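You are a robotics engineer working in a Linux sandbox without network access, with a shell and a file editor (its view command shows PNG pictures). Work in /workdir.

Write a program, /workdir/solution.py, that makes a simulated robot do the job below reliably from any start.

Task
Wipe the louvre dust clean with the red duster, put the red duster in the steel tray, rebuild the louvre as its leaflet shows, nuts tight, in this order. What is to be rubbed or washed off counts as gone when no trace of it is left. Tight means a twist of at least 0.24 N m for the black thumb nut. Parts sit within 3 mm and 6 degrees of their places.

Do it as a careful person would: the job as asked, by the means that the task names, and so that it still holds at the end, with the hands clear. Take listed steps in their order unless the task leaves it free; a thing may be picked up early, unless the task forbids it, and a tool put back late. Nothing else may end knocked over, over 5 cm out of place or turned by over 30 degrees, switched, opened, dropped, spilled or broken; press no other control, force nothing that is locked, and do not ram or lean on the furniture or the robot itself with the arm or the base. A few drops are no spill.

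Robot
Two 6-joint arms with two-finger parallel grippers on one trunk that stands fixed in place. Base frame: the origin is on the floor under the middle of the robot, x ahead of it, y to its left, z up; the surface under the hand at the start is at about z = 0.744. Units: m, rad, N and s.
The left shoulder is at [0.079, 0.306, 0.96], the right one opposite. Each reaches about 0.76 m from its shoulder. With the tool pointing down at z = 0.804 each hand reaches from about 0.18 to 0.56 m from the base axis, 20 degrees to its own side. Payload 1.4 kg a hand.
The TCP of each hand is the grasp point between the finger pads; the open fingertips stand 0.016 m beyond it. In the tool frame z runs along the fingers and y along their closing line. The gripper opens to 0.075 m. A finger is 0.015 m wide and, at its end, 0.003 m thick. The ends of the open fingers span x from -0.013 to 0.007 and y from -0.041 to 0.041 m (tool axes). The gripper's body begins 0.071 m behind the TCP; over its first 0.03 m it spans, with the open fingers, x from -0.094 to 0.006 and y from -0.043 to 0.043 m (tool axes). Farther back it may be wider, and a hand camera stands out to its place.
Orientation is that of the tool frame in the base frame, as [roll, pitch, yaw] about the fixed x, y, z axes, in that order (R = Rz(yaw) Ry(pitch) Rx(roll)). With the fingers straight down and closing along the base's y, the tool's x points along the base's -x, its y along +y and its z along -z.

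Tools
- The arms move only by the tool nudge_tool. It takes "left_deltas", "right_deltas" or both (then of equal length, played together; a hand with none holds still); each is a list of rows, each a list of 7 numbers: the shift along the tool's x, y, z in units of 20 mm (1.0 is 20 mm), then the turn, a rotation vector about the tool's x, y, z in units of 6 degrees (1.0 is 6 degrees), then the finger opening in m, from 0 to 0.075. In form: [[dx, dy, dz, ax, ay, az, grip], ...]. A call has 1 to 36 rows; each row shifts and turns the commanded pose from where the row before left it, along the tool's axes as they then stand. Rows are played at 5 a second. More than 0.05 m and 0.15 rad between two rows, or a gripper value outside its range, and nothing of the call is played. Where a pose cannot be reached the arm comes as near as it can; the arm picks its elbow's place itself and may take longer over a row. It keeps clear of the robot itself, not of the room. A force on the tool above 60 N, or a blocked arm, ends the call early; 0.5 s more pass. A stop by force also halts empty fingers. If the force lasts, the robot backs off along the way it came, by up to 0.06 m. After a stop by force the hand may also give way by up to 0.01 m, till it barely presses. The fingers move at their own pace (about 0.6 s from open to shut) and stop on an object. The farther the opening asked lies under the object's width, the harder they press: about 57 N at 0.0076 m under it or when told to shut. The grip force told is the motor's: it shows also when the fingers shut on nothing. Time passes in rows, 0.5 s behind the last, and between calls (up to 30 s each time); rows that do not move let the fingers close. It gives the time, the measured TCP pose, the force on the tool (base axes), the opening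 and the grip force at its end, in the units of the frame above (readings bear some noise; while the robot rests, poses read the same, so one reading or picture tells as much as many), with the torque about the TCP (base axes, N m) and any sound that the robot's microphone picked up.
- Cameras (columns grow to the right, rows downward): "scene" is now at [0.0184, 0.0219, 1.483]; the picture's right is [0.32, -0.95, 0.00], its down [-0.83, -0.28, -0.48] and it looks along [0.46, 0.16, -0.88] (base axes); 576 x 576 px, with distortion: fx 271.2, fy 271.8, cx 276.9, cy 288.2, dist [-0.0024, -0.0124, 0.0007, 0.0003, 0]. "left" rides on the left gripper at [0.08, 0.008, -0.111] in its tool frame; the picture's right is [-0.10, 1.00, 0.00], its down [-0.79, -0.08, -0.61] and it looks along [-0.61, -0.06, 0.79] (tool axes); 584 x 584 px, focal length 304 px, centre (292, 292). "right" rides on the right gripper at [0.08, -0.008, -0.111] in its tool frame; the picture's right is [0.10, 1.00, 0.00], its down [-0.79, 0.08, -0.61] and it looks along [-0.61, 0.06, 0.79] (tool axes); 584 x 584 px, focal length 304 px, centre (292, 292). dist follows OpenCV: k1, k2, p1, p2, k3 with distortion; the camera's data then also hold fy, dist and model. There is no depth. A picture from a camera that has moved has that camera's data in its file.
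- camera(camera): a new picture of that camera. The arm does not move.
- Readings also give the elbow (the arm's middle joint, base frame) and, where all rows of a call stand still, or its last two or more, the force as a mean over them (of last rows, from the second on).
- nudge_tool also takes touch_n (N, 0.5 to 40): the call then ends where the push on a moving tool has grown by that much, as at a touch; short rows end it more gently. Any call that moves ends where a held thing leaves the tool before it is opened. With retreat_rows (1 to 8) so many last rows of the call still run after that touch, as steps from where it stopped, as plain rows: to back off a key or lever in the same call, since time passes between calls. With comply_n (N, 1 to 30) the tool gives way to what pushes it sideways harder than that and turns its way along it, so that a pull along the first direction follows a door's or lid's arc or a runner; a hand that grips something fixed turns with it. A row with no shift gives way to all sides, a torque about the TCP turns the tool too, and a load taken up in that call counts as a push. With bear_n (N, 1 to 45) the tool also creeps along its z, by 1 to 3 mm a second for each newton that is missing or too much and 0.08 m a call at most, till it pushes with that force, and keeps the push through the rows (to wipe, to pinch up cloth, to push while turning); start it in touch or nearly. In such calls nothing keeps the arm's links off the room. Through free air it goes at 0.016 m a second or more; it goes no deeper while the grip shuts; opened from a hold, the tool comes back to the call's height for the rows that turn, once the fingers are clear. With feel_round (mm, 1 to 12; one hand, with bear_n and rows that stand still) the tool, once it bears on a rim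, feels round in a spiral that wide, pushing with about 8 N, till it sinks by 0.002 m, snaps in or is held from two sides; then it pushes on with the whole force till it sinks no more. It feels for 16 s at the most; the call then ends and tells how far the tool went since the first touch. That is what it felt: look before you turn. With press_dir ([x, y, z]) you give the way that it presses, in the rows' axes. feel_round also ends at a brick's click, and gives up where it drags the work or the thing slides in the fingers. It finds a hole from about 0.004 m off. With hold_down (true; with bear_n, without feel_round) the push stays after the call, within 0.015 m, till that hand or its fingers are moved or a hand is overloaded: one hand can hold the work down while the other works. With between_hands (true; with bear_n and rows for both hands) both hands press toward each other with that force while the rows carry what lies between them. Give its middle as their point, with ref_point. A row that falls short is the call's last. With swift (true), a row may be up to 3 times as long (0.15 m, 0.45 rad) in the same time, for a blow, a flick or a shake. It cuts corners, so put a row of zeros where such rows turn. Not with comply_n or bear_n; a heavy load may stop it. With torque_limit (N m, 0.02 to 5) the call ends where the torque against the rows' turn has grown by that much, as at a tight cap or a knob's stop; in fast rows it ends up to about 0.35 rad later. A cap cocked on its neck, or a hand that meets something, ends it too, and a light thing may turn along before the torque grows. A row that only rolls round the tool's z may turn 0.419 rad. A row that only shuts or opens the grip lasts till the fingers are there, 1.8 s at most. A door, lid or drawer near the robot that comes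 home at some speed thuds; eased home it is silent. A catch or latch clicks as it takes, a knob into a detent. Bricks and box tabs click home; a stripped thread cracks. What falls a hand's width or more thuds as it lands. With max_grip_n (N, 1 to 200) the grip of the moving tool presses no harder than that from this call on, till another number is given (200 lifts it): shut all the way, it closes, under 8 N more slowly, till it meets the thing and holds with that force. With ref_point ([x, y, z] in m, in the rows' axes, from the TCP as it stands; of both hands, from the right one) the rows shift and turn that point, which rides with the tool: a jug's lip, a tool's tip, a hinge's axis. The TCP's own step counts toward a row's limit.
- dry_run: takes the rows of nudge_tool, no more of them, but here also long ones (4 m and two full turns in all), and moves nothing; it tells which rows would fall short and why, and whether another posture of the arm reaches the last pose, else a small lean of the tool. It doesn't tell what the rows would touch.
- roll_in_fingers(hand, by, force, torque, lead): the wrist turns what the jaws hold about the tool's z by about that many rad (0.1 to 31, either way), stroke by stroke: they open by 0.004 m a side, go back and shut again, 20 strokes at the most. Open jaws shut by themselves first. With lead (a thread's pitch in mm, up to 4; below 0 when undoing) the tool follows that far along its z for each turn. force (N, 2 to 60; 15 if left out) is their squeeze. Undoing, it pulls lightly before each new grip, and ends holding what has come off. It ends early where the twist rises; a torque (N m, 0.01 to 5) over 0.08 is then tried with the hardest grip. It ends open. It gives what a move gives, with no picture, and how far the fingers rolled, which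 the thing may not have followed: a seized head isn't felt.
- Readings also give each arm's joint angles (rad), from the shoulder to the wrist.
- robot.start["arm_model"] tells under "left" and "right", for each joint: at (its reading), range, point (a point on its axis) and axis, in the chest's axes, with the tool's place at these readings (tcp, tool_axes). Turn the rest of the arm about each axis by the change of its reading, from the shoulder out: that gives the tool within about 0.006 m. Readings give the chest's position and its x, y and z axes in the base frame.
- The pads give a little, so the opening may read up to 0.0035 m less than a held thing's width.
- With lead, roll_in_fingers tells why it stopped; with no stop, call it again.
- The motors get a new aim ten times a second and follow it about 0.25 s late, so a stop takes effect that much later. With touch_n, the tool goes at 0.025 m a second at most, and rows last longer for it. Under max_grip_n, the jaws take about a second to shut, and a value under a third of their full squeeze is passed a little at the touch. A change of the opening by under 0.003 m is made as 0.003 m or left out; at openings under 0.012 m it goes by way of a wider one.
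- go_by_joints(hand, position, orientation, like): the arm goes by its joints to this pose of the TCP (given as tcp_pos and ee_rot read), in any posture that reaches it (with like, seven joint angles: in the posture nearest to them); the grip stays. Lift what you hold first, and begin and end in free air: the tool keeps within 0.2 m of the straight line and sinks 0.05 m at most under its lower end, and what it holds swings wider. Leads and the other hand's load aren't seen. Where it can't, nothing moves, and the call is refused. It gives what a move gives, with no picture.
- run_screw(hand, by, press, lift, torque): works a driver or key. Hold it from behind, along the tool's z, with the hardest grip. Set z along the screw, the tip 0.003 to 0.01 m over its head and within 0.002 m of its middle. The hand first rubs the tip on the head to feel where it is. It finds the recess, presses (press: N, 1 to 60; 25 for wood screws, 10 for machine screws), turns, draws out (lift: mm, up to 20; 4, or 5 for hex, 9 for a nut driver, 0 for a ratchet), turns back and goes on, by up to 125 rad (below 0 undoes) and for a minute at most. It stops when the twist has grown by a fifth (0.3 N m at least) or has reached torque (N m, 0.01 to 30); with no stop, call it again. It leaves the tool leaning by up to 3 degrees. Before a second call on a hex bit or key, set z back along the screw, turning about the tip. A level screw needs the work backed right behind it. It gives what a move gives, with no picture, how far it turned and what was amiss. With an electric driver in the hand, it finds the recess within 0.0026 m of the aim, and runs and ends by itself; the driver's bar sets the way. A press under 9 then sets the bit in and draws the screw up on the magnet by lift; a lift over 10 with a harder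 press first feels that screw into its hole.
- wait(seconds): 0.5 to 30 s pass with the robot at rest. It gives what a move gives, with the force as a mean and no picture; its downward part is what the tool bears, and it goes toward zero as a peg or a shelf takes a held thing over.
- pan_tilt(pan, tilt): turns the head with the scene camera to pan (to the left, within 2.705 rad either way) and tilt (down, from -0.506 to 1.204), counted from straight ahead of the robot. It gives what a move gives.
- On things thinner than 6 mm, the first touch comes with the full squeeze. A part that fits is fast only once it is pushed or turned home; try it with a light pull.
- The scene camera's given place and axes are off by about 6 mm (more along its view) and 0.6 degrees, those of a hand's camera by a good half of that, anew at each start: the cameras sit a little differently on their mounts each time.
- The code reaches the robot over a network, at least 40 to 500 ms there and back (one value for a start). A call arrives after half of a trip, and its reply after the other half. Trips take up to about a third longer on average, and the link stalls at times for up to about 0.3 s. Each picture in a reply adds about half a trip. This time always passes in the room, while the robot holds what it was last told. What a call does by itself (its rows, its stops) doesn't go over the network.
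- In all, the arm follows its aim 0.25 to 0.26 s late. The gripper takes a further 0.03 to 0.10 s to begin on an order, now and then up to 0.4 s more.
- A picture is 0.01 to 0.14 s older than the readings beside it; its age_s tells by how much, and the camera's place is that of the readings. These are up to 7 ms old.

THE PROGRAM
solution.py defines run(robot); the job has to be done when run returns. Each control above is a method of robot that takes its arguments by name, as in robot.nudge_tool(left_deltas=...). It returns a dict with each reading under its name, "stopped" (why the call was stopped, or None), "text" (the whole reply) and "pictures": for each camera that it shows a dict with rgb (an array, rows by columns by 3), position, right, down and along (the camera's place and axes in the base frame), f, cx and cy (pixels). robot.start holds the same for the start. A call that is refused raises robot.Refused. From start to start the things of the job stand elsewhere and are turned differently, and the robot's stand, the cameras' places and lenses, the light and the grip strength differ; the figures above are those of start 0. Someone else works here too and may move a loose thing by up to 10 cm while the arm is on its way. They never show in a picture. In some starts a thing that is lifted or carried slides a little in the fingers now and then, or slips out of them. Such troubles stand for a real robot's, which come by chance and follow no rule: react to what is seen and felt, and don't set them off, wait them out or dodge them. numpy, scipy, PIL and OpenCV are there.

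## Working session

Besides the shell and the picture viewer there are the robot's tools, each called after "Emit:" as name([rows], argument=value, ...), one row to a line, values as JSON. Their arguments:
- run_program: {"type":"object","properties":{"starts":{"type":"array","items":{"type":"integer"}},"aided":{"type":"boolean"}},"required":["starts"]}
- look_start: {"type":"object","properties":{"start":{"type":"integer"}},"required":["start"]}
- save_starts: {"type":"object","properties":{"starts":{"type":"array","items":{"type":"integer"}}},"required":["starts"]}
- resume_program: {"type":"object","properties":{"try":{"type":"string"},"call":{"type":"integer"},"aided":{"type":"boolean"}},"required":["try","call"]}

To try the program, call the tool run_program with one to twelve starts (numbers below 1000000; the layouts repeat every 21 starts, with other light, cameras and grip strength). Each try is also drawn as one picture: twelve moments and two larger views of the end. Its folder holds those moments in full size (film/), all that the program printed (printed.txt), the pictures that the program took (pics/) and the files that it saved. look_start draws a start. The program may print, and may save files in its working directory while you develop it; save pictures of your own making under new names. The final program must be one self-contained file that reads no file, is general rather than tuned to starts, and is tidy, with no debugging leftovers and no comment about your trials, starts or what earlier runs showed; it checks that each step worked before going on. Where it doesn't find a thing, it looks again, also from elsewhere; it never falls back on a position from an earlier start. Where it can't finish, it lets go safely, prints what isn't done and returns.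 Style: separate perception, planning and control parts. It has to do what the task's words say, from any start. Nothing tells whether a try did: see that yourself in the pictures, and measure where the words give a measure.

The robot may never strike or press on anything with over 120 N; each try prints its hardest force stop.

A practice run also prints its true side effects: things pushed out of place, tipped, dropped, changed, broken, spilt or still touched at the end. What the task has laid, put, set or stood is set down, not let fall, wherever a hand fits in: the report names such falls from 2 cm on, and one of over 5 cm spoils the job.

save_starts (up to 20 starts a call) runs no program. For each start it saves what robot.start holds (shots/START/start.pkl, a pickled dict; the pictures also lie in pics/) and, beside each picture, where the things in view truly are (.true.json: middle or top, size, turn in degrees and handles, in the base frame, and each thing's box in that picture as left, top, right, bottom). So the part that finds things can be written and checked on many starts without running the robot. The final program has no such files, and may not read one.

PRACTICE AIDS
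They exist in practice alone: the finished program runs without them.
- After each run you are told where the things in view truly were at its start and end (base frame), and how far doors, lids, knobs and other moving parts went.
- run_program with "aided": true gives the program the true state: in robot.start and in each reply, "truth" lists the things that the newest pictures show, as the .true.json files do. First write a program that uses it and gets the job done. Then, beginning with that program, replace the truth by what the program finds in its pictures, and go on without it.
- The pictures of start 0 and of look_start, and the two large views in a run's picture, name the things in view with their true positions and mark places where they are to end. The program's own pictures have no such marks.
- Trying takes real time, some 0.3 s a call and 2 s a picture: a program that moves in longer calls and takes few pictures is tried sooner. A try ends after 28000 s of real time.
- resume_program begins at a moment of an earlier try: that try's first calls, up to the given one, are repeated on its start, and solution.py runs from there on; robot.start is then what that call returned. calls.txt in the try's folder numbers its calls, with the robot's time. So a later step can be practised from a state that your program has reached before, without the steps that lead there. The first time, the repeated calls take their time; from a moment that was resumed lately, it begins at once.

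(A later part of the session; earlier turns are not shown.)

```bash
cd /workdir; ./bl 038 | cut -c1-130; grep -h swung runs/038*/log.txt | awk '{print $2,$3}' | sort | uniq -c
```

```text
038_start105 
   [87.5 76.2 14.1] yaw -90.0 tilt 20.0 roll 0.0
  [28] held True fit 72/93/220 [0 0.1 0 0 0 -0.2] ['true', ([85.0, 2.3, 31.0], 1)] mine [85.8 1.1 37.6 -90]
  [34] in True rip [0.8 -0.1 11.1]
  [35] mv 16 [-1 2 0] T[0.7 0.6 -1] y-0 t1 h10
  [36] mv 16 [0 2 3] T[0.7 0.6 -1] y-0 t1 h9
  [37] mv 1 [-1 0 0] T[0.7 0.6 -1] y-0 t1 h9
  [38] swung True fit 87/103/220 [-0 -0.7 -0.2 1.1 0.7 2.4]
  [40] RESULT True [0 0 0 -0] T[0.7 0.6 -3] y-0 t0 h6
<[63] TROUBLE the fingers did not get the trim strip>
   [86.5 72.5 14.5] yaw -90.0 tilt -0.0 roll 5.0
  [84] held True fit 59/66/208 [-0 -0 0 0 0 -0.1] ['true', ([84.5, -1.8, 26.0], 1)] mine [83.9 -3.4 28.6 -90.2]
  [90] in True rip [-0.4 -0.3 7.5]
  [91] mv 16 [-3 2 1] T[3.7 1 8] y1 t4 h26
  [92] mv 16 [-3 2 4] T[2.7 0.9 7] y1 t5 h27
  [93] mv 1 [0 -0 1] T[2.7 0.9 7] y1 t5 h27
  [94] swung True fit 55/67/208 [0 -0.9 0.2 1.1 1.5 4.1]
  [96] RESULT True [-0.7 -0.3 0.8 0.3] T[2.7 0.9 7] y1 t4 h26

   [86.5 72.5 14.5] yaw -90.0 tilt -0.0 roll 5.0
  [124] held True fit 65/71/208 [-0 -0.2 0 -0.1 0.1 -0.2] ['true', ([84.4, -0.8, 25.0], 2)] mine [83.9 -1.7 28.9 -89.9]
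  [130] in True rip [1.3 1.4 5.1]
  [131] mv 16 [-0 1 1] T[2.7 0.9 7] y1 t4 h26
  [132] mv 16 [-4 2 3] T[1.7 0.7 7] y1 t4 h26
  [133] mv 1 [1 1 -0] T[1.7 0.7 7] y1 t4 h26
  [135] mv 16 [-4 2 2] T[1.7 0.7 -3] y-0 t2 h7
  [136] mv 1 [-2 1 0] T[1.7 0.7 -2] y-0 t2 h7
  [138] mv 16 [-3 1 3] T[0.7 0.6 -3] y-0 t2 h7
  [139] mv 1 [-0 0 2] T[0.7 0.6 -3] y-0 t2 h7
  [140] swung False fit 57/69/208 [0 -3.2 -0.1 0.4 1.3 3.5]
  [140] RESULT False [0.6 0.5 -0.8 -0.8] T[0.7 0.6 -3] y-0 t2 h7

   [86.5 72.5 14.5] yaw -90.0 tilt -0.0 roll 5.0
  [145] held True fit 57/67/208 [0 0 0 -0 0 -0.1] ['true', ([86.5, -1.6, 38.0], 6)] mine [86.1 -2.4 37.2 -90.5]
  [151] in True rip [0.3 0.7 8.8]
  [152] mv 16 [-4 1 -0] T[0.7 0.6 4] y-0 t3 h18
  [153] mv 16 [-4 1 0] T[0.7 0.6 -2] y-0 t1 h8
  [154] mv 1 [0 1 0] T[0.7 0.6 -2] y-0 t1 h8
  [155] swung True fit 61/71/208 [0 0.2 -0.2 -0.3 0.6 1.2]
  [157] RESULT True [0 0 -0 0] T[175.7 0.6 -3] y-0 t0 h6

   [-87.5 -76.2 14.1] yaw 90.0 tilt 20.0 roll 0.0
  [196] held True fit 40/96/220 [-0 0.8 0 -0.6 0 -0] ['true', ([-82.4, 4.4, 32.0], 4)] mine [-84.8 3.1 30.5 90]
  [205] in True rip [-0.3 0.6 8.5]
  [206] mv 16 [-1 -3 1] T[5.4 1.5 10] y-1 t2 h18
  [207] mv 16 [-2 -6 0] T[0.3 1.9 0] y-0 t1 h12
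  [208] mv 1 [1 3 0] T[0.3 1.9 0] y-0 t1 h12
  [209] swung True fit 149/166/220 [0 1 0 1.1 0.2 4.9]
  [211] RESULT True [-0.2 0.2 0.6 0.4] T[0.3 1.9 -3] y-0 t0 h6

   [-87.5 -76.2 14.1] yaw 90.0 tilt 20.0 roll 0.0
  [223] held True fit 120/130/220 [0 -0.1 -0 0.1 0 -0.1] ['true', ([-87.2, 1.9, 3.0], 0)] mine [-87.5 1.4 4.7 89.9]
  [237] in True rip [0.1 0.2 8.5]
  [238] mv 16 [-4 -9 0] T[1.3 2 6] y-0 t3 h23
  [239] mv 16 [-1 -4 -0] T[1.3 2 4] y-0 t3 h20
  [240] mv 1 [-1 -2 0] T[1.3 2 4] y-0 t3 h20
  [241] swung True fit 57/126/220 [0 -0.7 0.3 -0.3 -0.2 2.2]
  [243] RESULT True [-0.1 0.3 0.2 -0.4] T[1.5 1 -3] y-0 t0 h6

038_start110 
   [87.5 -74.4 14.5] yaw 90.0 tilt 10.0 roll 0.0
  [32] held True fit 73/94/220 [0 -0.2 -0 -0.3 -0.1 -0.1] ['true', ([85.7, 3.9, 27.0], 1)] mine [85.2 2.7 30.4 90.2]
  [40] in True rip [1.7 -1.8 9.2]
  [41] mv 16 [0 -0 -1] T[-0.1 2.5 0] y-0 t0 h7
  [42] mv 16 [2 -2 2] T[0.9 2.2 -2] y-0 t1 h11
  [43] mv 1 [0 -1 -0] T[0.9 2.2 -2] y-0 t1 h11
  [44] swung True fit 87/99/220 [0 1.3 -0.1 1.6 -0.9 4.3]
  [46] RESULT True [-0 0 -0 0] T[0.9 2.2 -4] y-0 t0 h6
<[49] TROUBLE no hand can get at the trim strip><[55] TROUBLE no hand can get at the trim strip><[86] TROUBLE the fingers did not 
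   [86.5 -72.5 14.5] yaw 90.0 tilt -0.0 roll -5.0
  [106] held True fit 54/77/220 [-0 -0.2 0 -0.4 -0.1 -0.3] ['true', ([87.9, 4.4, 29.0], 1)] mine [87.1 2.1 33.9 90.3]
  [109] in True rip [0.2 -0.3 9.1]
  [110] mv 16 [2 -1 4] T[0.9 2.2 3] y-0 t1 h7
  [111] mv 16 [-0 0 7] T[0.9 2.2 3] y-0 t0 h8
  [112] mv 1 [-0 0 2] T[0.9 2.2 3] y-0 t0 h8
  [114] mv 16 [1 0 8] T[0.9 2.2 3] y-0 t2 h8
  [115] mv 1 [-1 1 2] T[0.9 2.2 3] y-0 t2 h9
  [116] swung True fit 59/75/220 [0.1 -0 0 0.5 -1.4 6]
  [118] RESULT True [-1 -0.6 -0 0.8] T[0.9 2.2 2] y-0 t0 h6
<[141] TROUBLE the fingers did not get the trim strip>
   [86.5 -72.5 14.5] yaw 90.0 tilt -0.0 roll -5.0
  [162] held True fit 46/64/220 [0 0.4 0 0.2 -0 -0] ['true', ([87.0, 8.8, 30.0], 2)] mine [87.5 7.5 34.1 90.2]
  [178] in True rip [2.8 -1.6 11.7]
  [179] mv 16 [-0 -2 4] T[1.9 2 6] y-0 t4 h27
  [180] mv 16 [-1 -1 8] T[1.9 2 6] y-0 t5 h27
  [181] mv 1 [1 -0 0] T[1.9 2 6] y-0 t5 h27
  [183] mv 16 [0 -0 7] T[0.4 0.3 3] y-0 t4 h8
  [184] mv 1 [0 0 1] T[0.4 0.3 3] y-0 t4 h8
  [186] mv 16 [0 -1 8] T[0.4 0.3 3] y-0 t4 h8
  [187] mv 1 [0 0 1] T[0.4 0.3 3] y-0 t4 h8
  [188] swung True fit 58/69/220 [0.1 -0.4 0.2 -1.1 -1.1 5.3]
  [190] RESULT True [-0 -0.1 -0.2 0] T[0.4 0.3 2] y-0 t0 h6
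<[280] TROUBLE no trim strip is to be found><[360] TROUBLE no trim strip is to be found><[440] TROUBLE no trim strip is to be foun
038_start117 
   [87.5 75.3 14.1] yaw -90.0 tilt 15.0 roll 0.0
  [27] held True fit 84/92/220 [-0 -0 0 0 0 -0.1] ['true', ([85.6, 6.2, 24.0], 1)] mine [86.6 5.6 28.5 -89.7]
  [42] in True rip [-1.8 0.9 10.1]
  [43] mv 16 [-1 2 -0] T[-1.1 -0.1 -2] y0 t1 h11
  [44] mv 16 [-6 2 0] T[-0.1 -0.3 0] y0 t1 h13
  [45] mv 1 [1 -0 -0] T[-0.1 -0.3 0] y0 t1 h14
  [46] swung True fit 77/94/220 [-0 0.7 -0.5 0.8 1.2 6.9]
  [48] RESULT True [-0 -0 0 -0] T[-0.1 -0.3 -4] y0 t0 h6
<[71] TROUBLE the fingers did not get the trim strip>
   [87.5 75.3 14.1] yaw -90.0 tilt 15.0 roll 0.0
  [91] held True fit 81/92/220 [-0 -0 0 -0.8 -0 -0.2] ['true', ([81.3, 5.0, 23.0], 6)] mine [82.7 4 28.2 -90.1]
  [111] in True rip [1.1 1.6 6.1]
  [112] mv 16 [-4 2 1] T[-0.1 -0.3 1] y0 t4 h17
  [113] mv 16 [-6 3 1] T[0.9 -0.4 0] y0 t3 h14
  [114] mv 1 [-2 0 -1] T[0.9 -0.4 0] y0 t3 h14
  [116] mv 16 [-6 3 2] T[-0.1 -0.3 -1] y0 t3 h12
  [117] mv 1 [2 -0 0] T[-0.1 -0.3 -1] y0 t3 h12
  [118] swung True fit 73/92/220 [-0 0.4 -0.3 1.2 0.9 5.8]
  [120] RESULT True [0.8 0.7 -0.9 0] T[-0.1 -0.3 -4] y0 t0 h6
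<[144] TROUBLE the fingers did not get the trim strip>
   [87.5 19.9 13.9] yaw -90.0 tilt 30.0 roll 0.0
  [180] held True fit 55/106/208 [0 2.5 0 -0.1 -0.1 -0.7] ['true', ([81.0, -2.1, 23.0], 6)] mine [81.9 -40.6 26.6 -90]
  [203] in False rip [-0.2 -0.5 16.2]
  [203] RESULT False [-0.6 0.7 -0.7 -0.8] T[-1.9 37.8 17] y1 t3 h9

   [87.5 19.9 13.9] yaw -90.0 tilt 30.0 roll 0.0
  [208] held True fit 38/114/220 [0 -0.1 -0 -0.1 0 -0.1] ['true', ([85.4, 41.9, 23.0], 6)] mine [86.8 -3 22.6 -89.8]
  [235] in False rip [0 2.4 20.1]
  [235] RESULT False [-0 -0 0 -0] T[175.1 42.5 21] y0 t3 h16

   [87.5 19.9 13.9] yaw -90.0 tilt 30.0 roll 0.0
  [240] held True fit 53/147/220 [0 0.4 0 -0.1 -0 -0.3] ['true', ([84.6, 48.2, 27.0], 4)] mine [85.4 -15.2 29.7 -90]
  [267] in False rip [0.4 2.2 20.1]
  [267] RESULT False [-0.2 -0.6 -0.8 0.7] T[174.6 60.9 20] y-1 t2 h15

   [87.5 19.9 13.9] yaw -90.0 tilt 30.0 roll 0.0
  [274] held True fit 37/145/220 [0 1.1 0 -0.1 -0.1 -0.6] ['true', ([80.9, 66.2, 32.0], 5)] mine [81.9 18.3 30.7 -90.2]
  [297] in False rip [0.5 -1.6 15.2]
  [297] RESULT False [-0.1 -1 0.7 -0.6] T[172.5 45 16] y1 t1 h10

038_start127 
   [87.5 76.2 14.1] yaw -90.0 tilt 20.0 roll 0.0
  [31] held True fit 85/101/220 [-0 -0.1 -0 0 -0.1 0.3] ['true', ([84.9, 2.4, 30.0], 1)] mine [85 1.2 30.9 -90]
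  [48] in True rip [-1.2 -0 8.4]
  [49] mv 16 [0 1 0] T[0.9 -0.3 3] y-0 t1 h9
  [50] mv 16 [1 2 -0] T[0.9 -0.3 -1] y-0 t1 h11
  [51] mv 1 [-1 0 -0] T[0.9 -0.3 -1] y-0 t1 h11
  [52] swung True fit 83/96/220 [-0 0.1 0.1 1.2 0.5 3.6]
  [54] RESULT True [0 0 -0 -0] T[0.9 -0.3 -4] y-0 t0 h6

   [86.5 72.5 14.5] yaw -90.0 tilt -0.0 roll 5.0
  [67] held True fit 64/71/208 [-0 -0.1 0 -0.1 0.1 -0.2] ['true', ([84.3, -0.6, 28.0], 1)] mine [83.1 -1.1 30 -90.2]
  [74] in True rip [-0 0.3 8.2]
  [75] mv 16 [-3 -0 0] T[-0.1 -0.1 3] y-0 t2 h16
  [76] mv 16 [-4 2 1] T[0.9 -0.3 -3] y-0 t1 h8
  [77] mv 1 [-1 1 0] T[0.9 -0.3 -3] y-0 t1 h8
  [78] swung True fit 66/72/208 [-0 1.4 0.1 0.9 0.4 0.8]
  [80] RESULT True [-0.5 0.3 0.4 -0.4] T[0.9 -0.3 -4] y-0 t0 h6

   [86.5 72.5 14.5] yaw -90.0 tilt -0.0 roll 5.0
  [93] held True fit 51/70/208 [-0 -0.1 0 0.3 0 -0.2] ['true', ([85.5, 0.2, 29.0], 0)] mine [84.4 -0.8 31.2 -90.3]
  [99] in True rip [-0 0.7 8.7]
  [100] mv 16 [-4 -1 0] T[0.9 -0.3 2] y-0 t1 h13
  [101] mv 16 [-4 1 1] T[0.9 -0.3 -2] y-0 t1 h10
  [102] mv 1 [0 0 -0] T[0.9 -0.3 -2] y-0 t1 h9
  [103] swung True fit 55/70/208 [-0 -0.3 -0.2 1 1.5 2.8]
  [105] RESULT True [-0.7 -0.7 -0.1 0.4] T[0.9 -0.3 -4] y-0 t0 h6

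   [-87.5 77.9 13.9] yaw -90.0 tilt 30.0 roll 0.0
  [117] held True fit 126/172/220 [-0 -0.1 -0.1 0.2 -0.2 -0.1] ['true', ([-89.1, -1.2, 29.0], 0)] mine [-90.7 -2.3 30.5 -90.1]
  [134] in True rip [-0.7 -0.3 8.8]
  [135] mv 16 [1 1 -2] T[0.8 0.4 4] y1 t2 h14
  [136] mv 16 [0 3 -1] T[1.6 -0.8 0] y-0 t1 h13
  [137] mv 1 [-1 0 0] T[1.6 -0.8 0] y-0 t1 h13
  [138] swung True fit 153/163/220 [0.1 0.2 0.1 1.5 0 4]
  [140] RESULT True [0 0 -0 0] T[1.6 -0.8 -4] y-0 t0 h6

   [-87.5 72.5 15] yaw -90.0 tilt -0.0 roll 0.0
  [152] held True fit 58/70/208 [0 -0 0 -0 0.1 -0.2] ['true', ([-88.9, -0.2, 30.0], 0)] mine [-89.5 0.1 32.6 -89.9]
  [158] in True rip [-0.2 1 8.2]
  [159] mv 16 [-1 0 1] T[0.6 -0.6 2] y-0 t2 h17
  [160] mv 16 [-3 0 1] T[0.6 -0.6 -3] y1 t0 h8
  [161] mv 1 [-0 0 -0] T[0.6 -0.6 -3] y1 t0 h8
  [162] swung True fit 66/70/208 [-0 -0.9 0.7 1 -0.8 0.6]
  [164] RESULT True [-0.1 -0.3 -0.1 -0.6] T[0.6 -0.6 -4] y1 t0 h6

   [-87.5 72.5 15] yaw -90.0 tilt -0.0 roll 0.0
  [176] held True fit 64/71/208 [-0 -0.1 -0 -0 -0.1 0.1] ['true', ([-88.7, 0.8, 31.0], 1)] mine [-89.2 -0.2 33.6 -90.1]
  [182] in True rip [0.6 0.6 8.3]
  [183] mv 16 [-1 -0 -1] T[0.6 -0.6 3] y-0 t2 h17
  [184] mv 16 [-3 1 0] T[0.6 -0.6 -3] y1 t0 h6
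  [185] mv 1 [-1 -0 0] T[0.6 -0.6 -3] y1 t0 h6
  [186] swung True fit 68/70/208 [-0 -0.7 0.4 1.9 -0.8 0]
  [188] RESULT True [0 -0.7 -0 -0.4] T[0.6 -0.6 -4] y1 t0 h6

038_start131 
   [87.5 -74.4 14.5] yaw 90.0 tilt 10.0 roll 0.0
  [30] held True fit 72/80/220 [0 0 0 0 -0 -0.2] ['true', ([86.4, 2.4, 24.0], 1)] mine [85.1 1.7 29 89.9]
  [39] in True rip [-0.2 -0 8.5]
  [40] mv 16 [0 0 -0] T[1.9 1.7 -1] y0 t0 h8
  [41] mv 16 [1 -2 1] T[0.9 1.9 -2] y0 t1 h10
  [42] mv 1 [1 -0 -0] T[0.9 1.9 -2] y0 t1 h10
  [43] swung True fit 70/81/220 [-0 1.3 0 1.3 -0.3 6.6]
  [45] RESULT True [-0 0 0 0] T[0.9 1.9 -4] y0 t0 h6
<[48] TROUBLE no hand can get at the trim strip><[81] TROUBLE the fingers did not get the trim strip>
   [86.5 -72.5 14.5] yaw 90.0 tilt -0.0 roll -5.0
  [101] held True fit 60/76/220 [-0 -0.1 0 -0.7 -0.1 -0.3] ['true', ([86.2, 1.4, 29.0], 2)] mine [86.2 1.3 32.3 90.1]
  [107] in True rip [0.6 -0.5 8.4]
  [108] mv 16 [1 0 -1] T[-0.1 2.2 0] y0 t2 h11
  [109] mv 16 [3 -2 2] T[0.9 1.9 -3] y0 t1 h7
  [110] mv 1 [-1 -1 -1] T[0.9 1.9 -3] y0 t1 h7
  [111] swung True fit 68/72/220 [0 0.2 0 0.7 -1.7 0.6]
  [113] RESULT True [0.4 -0.6 0.9 0.3] T[0.9 1.9 -4] y0 t0 h6
<[116] TROUBLE no hand can get at the trim strip><[146] TROUBLE the fingers did not get the trim strip>
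   [86.5 -72.5 14.5] yaw 90.0 tilt -0.0 roll -5.0
  [166] held True fit 42/68/220 [0 0.3 0 -0.2 0.1 -0.1] ['true', ([86.7, 3.4, 29.0], 4)] mine [86.3 2.4 32.6 90]
  [176] in True rip [2 0.5 9.1]
  [177] mv 16 [1 1 6] T[1.9 1.7 -4] y0 t0 h6
  [178] mv 16 [-1 0 6] T[1.6 0.7 4] y0 t3 h9
  [179] mv 1 [-2 0 4] T[1.6 0.7 4] y0 t3 h9
  [181] mv 16 [-1 -0 9] T[1.6 0.7 4] y0 t2 h9
  [182] mv 1 [0 0 4] T[1.6 0.7 4] y0 t2 h10
  [184] mv 16 [-1 0 8] T[0.9 1.9 2] y0 t1 h6
  [185] mv 1 [-2 -0 1] T[0.9 1.9 2] y0 t1 h6
  [186] swung False fit 64/77/220 [-0 -0.8 0.1 0.3 -1 4.9]
  [186] RESULT False [0.6 0.9 0.1 -0.5] T[0.9 1.9 2] y0 t1 h6

   [86.5 -72.5 14.5] yaw 90.0 tilt -0.0 roll -5.0
  [191] held True fit 59/75/220 [0 -0 0 -0.1 0 -0.2] ['true', ([84.7, 3.8, 39.0], 7)] mine [85.5 2.2 38.5 90.6]
  [196] in True rip [0.4 -1 8.7]
  [197] mv 16 [0 -1 4] T[1.9 1.7 -4] y0 t0 h6
  [198] mv 16 [2 -2 5] T[1.9 1.7 -4] y0 t0 h6
  [199] mv 1 [-0 -1 0] T[1.9 1.7 -4] y0 t0 h6
  [201] mv 16 [-1 -1 8] T[1.6 0.7 -4] y0 t0 h6
  [202] mv 1 [0 -1 1] T[1.6 0.7 -4] y0 t0 h6
  [204] mv 16 [2 1 5] T[0.6 0.9 4] y0 t1 h11
  [205] mv 1 [0 -1 -1] T[0.4 -0 -4] y0 t0 h6
  [206] swung False fit 49/74/220 [-0 -1.1 0 -1.3 0.1 6.9]
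  [206] RESULT False [-0 0 -0 0] T[174.7 1.2 4] y0 t1 h11

   [86.5 -72.5 14.5] yaw 90.0 tilt -0.0 roll -5.0
  [211] held True fit 63/74/220 [-0 0.1 0 0 0 -0.1] ['true', ([85.5, 2.6, 43.0], 6)] mine [86.1 2.2 40.2 90.3]
  [223] in True rip [0.4 -0.1 8.3]
  [224] mv 16 [2 1 2] T[0.4 -0 -4] y0 t0 h6
  [225] mv 16 [2 -0 4] T[0.6 0.9 -4] y0 t0 h6
  [226] mv 1 [0 1 1] T[0.6 0.9 -4] y0 t0 h6
  [228] mv 16 [0 -0 7] T[0.9 1.9 -4] y0 t0 h6
  [229] mv 1 [-2 -2 0] T[0.9 1.9 -4] y0 t0 h6
  [231] mv 16 [1 -1 7] T[1.6 0.7 -4] y0 t0 h6
  [232] mv 1 [1 1 2] T[1.6 0.7 -4] y0 t0 h6
  [233] swung False fit 37/73/220 [0 -2.8 0.2 -1 -0.8 5.5]
  [233] RESULT False [-0.6 -0.6 0.6 -0.5] T[175.9 1.9 5] y0 t3 h12

   [86.5 -72.5 14.5] yaw 90.0 tilt -0.0 roll -5.0
  [238] held True fit 55/75/220 [0 -0.1 -0 0 -0 0.2] ['true', ([85.5, 2.6, 41.0], 6)] mine [86.3 3 33.2 90.1]
  [249] in True rip [2.2 -0.3 11.4]
  [250] mv 16 [0 2 3] T[0.6 0.9 -4] y0 t0 h6
  [251] mv 16 [1 1 3] T[0.6 0.9 -4] y0 t0 h6
  [252] mv 1 [0 -0 -1] T[0.6 0.9 -4] y0 t0 h6
  [254] mv 16 [2 0 5] T[0.6 0.9 -4] y0 t0 h6
  [255] mv 1 [-0 0 -1] T[0.6 0.9 -4] y0 t0 h6
  [257] mv 16 [2 -1 6] T[1.6 0.7 -4] y0 t0 h6
  [258] mv 1 [-0 -0 -0] T[1.6 0.7 -4] y0 t0 h6
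  [259] swung False fit 51/70/220 [-0 -2.2 -0 -1.7 0.1 7.8]
  [259] RESULT False [0.3 0.9 0.2 -0.5] T[174.7 1.2 5] y0 t3 h11

038_start76 
   [87.5 76.2 14.1] yaw -90.0 tilt 20.0 roll 0.0
  [27] held True fit 95/106/220 [-0 0 -0 0 -0 -0.3] ['true', ([88.1, 7.4, 25.0], 1)] mine [87.1 5.3 30.1 -89.7]
  [44] in True rip [-0.2 0.1 9.5]
  [45] mv 16 [-3 4 -0] T[0.6 0.3 0] y-1 t1 h13
  [46] mv 16 [-4 5 1] T[1.6 0.5 0] y-1 t1 h12
  [47] mv 1 [-3 1 -1] T[1.6 0.5 0] y-1 t1 h12
  [49] mv 16 [-6 7 1] T[0.6 0.3 -2] y-1 t1 h8
  [50] mv 1 [0 0 -0] T[0.6 0.3 -2] y-1 t1 h8
  [52] mv 16 [2 1 2] T[1.6 0.5 -3] y-1 t0 h7
  [53] mv 1 [5 -4 -0] T[1.6 0.5 -3] y-1 t0 h7
  [54] swung True fit 78/88/220 [0 -1.6 0.1 1.6 1.1 2.1]
  [56] RESULT True [-0 0 0 -0] T[1.6 0.5 -3] y-1 t0 h6
<[93] TROUBLE the fingers did not get the trim strip>
   [86.6 75.3 13.5] yaw -90.0 tilt 14.9 roll 5.0
  [114] held True fit 71/92/220 [0 -0 0.1 -0.7 0.1 -0.2] ['true', ([82.9, 1.6, 24.0], 2)] mine [82.1 -0.8 27.2 -90.2]
  [122] in True rip [0.6 -0.4 8]
  [123] mv 16 [-2 5 1] T[4.6 0.9 10] y0 t2 h18
  [124] mv 16 [-5 8 2] T[3.6 0.8 10] y0 t2 h19
  [125] mv 1 [-1 1 -1] T[3.6 0.8 10] y0 t2 h19
  [127] mv 16 [-6 6 2] T[0.6 0.3 3] y-1 t1 h10
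  [128] mv 1 [-3 4 0] T[0.6 0.3 3] y-1 t1 h10
  [130] mv 16 [-3 4 1] T[0.6 0.3 0] y-1 t1 h11
  [131] mv 1 [2 -2 0] T[0.6 0.3 0] y-1 t1 h11
  [132] swung True fit 76/82/220 [-0 -0.6 -0.4 1.5 1.6 5]
  [134] RESULT True [-0.4 0.4 -0 -0.3] T[0.6 0.3 -3] y-1 t0 h6
<[157] TROUBLE the fingers did not get the trim strip>
   [86.5 -45.5 14.3] yaw 90.0 tilt 5.0 roll -5.0
  [194] held True fit 39/51/208 [-0 -0.1 -0 -0 -0.1 -0.2] ['true', ([84.1, -0.2, 29.0], 1)] mine [83.8 -0.1 32.1 90.1]
  [202] in True rip [1 0.3 7.9]
  [203] mv 16 [-0 -0 -0] T[0.3 2.3 4] y0 t1 h10
  [204] mv 16 [1 -2 2] T[2.3 2.6 0] y-1 t1 h12
  [205] mv 1 [0 -0 -0] T[1.3 2.5 -1] y-1 t1 h11
  [207] mv 16 [2 -0 4] T[1.3 2.5 -3] y-1 t1 h6
  [208] mv 1 [0 1 1] T[1.3 2.5 -3] y-1 t1 h6
  [210] mv 16 [2 0 5] T[1.3 2.5 -3] y0 t2 h7
  [211] mv 1 [-0 -1 0] T[1.3 2.5 -3] y0 t2 h7
  [212] swung False fit 44/48/208 [0 -1.5 0 -0 -1.6 3.2]
  [212] RESULT False [-0.5 -0.4 -0.7 -0.4] T[1.3 2.5 -3] y0 t2 h7

   [86.5 -45.5 14.3] yaw 90.0 tilt 5.0 roll -5.0
  [217] held True fit 47/48/208 [0 0.1 0 -0 0 -0] ['true', ([83.2, -0.4, 34.0], 5)] mine [84.2 -0 34.8 91]
  [222] in True rip [1.4 -0.7 8]
  [223] mv 16 [1 0 -0] T[0.3 2.3 4] y0 t3 h19
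  [224] mv 16 [2 1 3] T[1.3 2.5 -3] y-1 t2 h6
  [225] mv 1 [1 0 -0] T[1.3 2.5 -3] y-1 t2 h7
  [227] mv 16 [0 -2 4] T[1.3 2.5 -3] y0 t2 h7
  [228] mv 1 [-1 -1 1] T[1.3 2.5 -3] y0 t2 h7
  [230] mv 16 [-1 -1 7] T[1.3 2.5 -3] y0 t3 h7
  [231] mv 1 [0 0 -1] T[0.3 2.3 -3] y0 t3 h7
  [232] swung False fit 40/45/208 [0 -2.1 0 0 -1.4 3.3]
  [232] RESULT False [-0 -0 0 -0] T[175.3 2.3 -3] y0 t3 h7

   [86.5 -45.5 14.3] yaw 90.0 tilt 5.0 roll -5.0
  [237] held True fit 46/46/208 [0 0.1 0 -0 0 -0] ['true', ([83.0, 0.6, 35.0], 6)] mine [83.6 1.6 36.2 90.7]
  [246] in True rip [1.7 0.4 8.2]
  [247] mv 16 [2 0 0] T[1.3 2.5 4] y0 t4 h21
  [248] mv 16 [2 0 2] T[1.3 2.5 -2] y-1 t2 h8
  [249] mv 1 [-2 0 -0] T[1.3 2.5 -2] y-1 t2 h8
  [251] mv 16 [3 0 3] T[1.3 2.5 -3] y0 t3 h7
  [252] mv 1 [-1 -1 1] T[1.3 2.5 -3] y0 t3 h7
  [254] mv 16 [3 1 4] T[1.3 2.5 -3] y0 t3 h7
  [255] mv 1 [-1 -0 0] T[0.3 2.3 -3] y0 t3 h7
  [256] swung False fit 41/46/208 [0 -2.5 0 -0 -1.3 3.5]
  [256] RESULT False [-0.7 0.2 -0.8 -0.5] T[175.3 2.3 -3] y0 t3 h7

   [86.5 -45.5 14.3] yaw 90.0 tilt 5.0 roll -5.0
  [261] held True fit 46/49/208 [0 -0.3 0 -0 0 -0] ['true', ([85.0, 0.9, 33.0], 5)] mine [84.7 1.8 31.7 90.4]
  [270] in True rip [0.4 -0.5 7]
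  [271] mv 16 [2 -0 2] T[3.4 1.8 7] y-2 t6 h27
  [272] mv 16 [3 1 2] T[0.5 1.3 -2] y-1 t4 h8
  [273] mv 1 [1 0 -1] T[0.5 1.3 -2] y-1 t4 h8
  [275] mv 16 [3 0 2] T[1.3 2.5 -2] y-1 t4 h8
  [276] mv 1 [-2 -2 0] T[1.3 2.5 -2] y-1 t4 h8
  [278] mv 16 [3 1 4] T[1.3 2.5 -2] y0 t5 h8
  [279] mv 1 [2 1 -1] T[1.3 2.5 -2] y0 t5 h8
  [280] swung False fit 38/45/208 [0 -3.1 0 -0 -1.4 3.9]
  [280] RESULT False [-0.4 0.4 0.6 0.4] T[176.3 2.5 -2] y0 t5 h8

0 of 33
      9 swung False
     20 swung True
```

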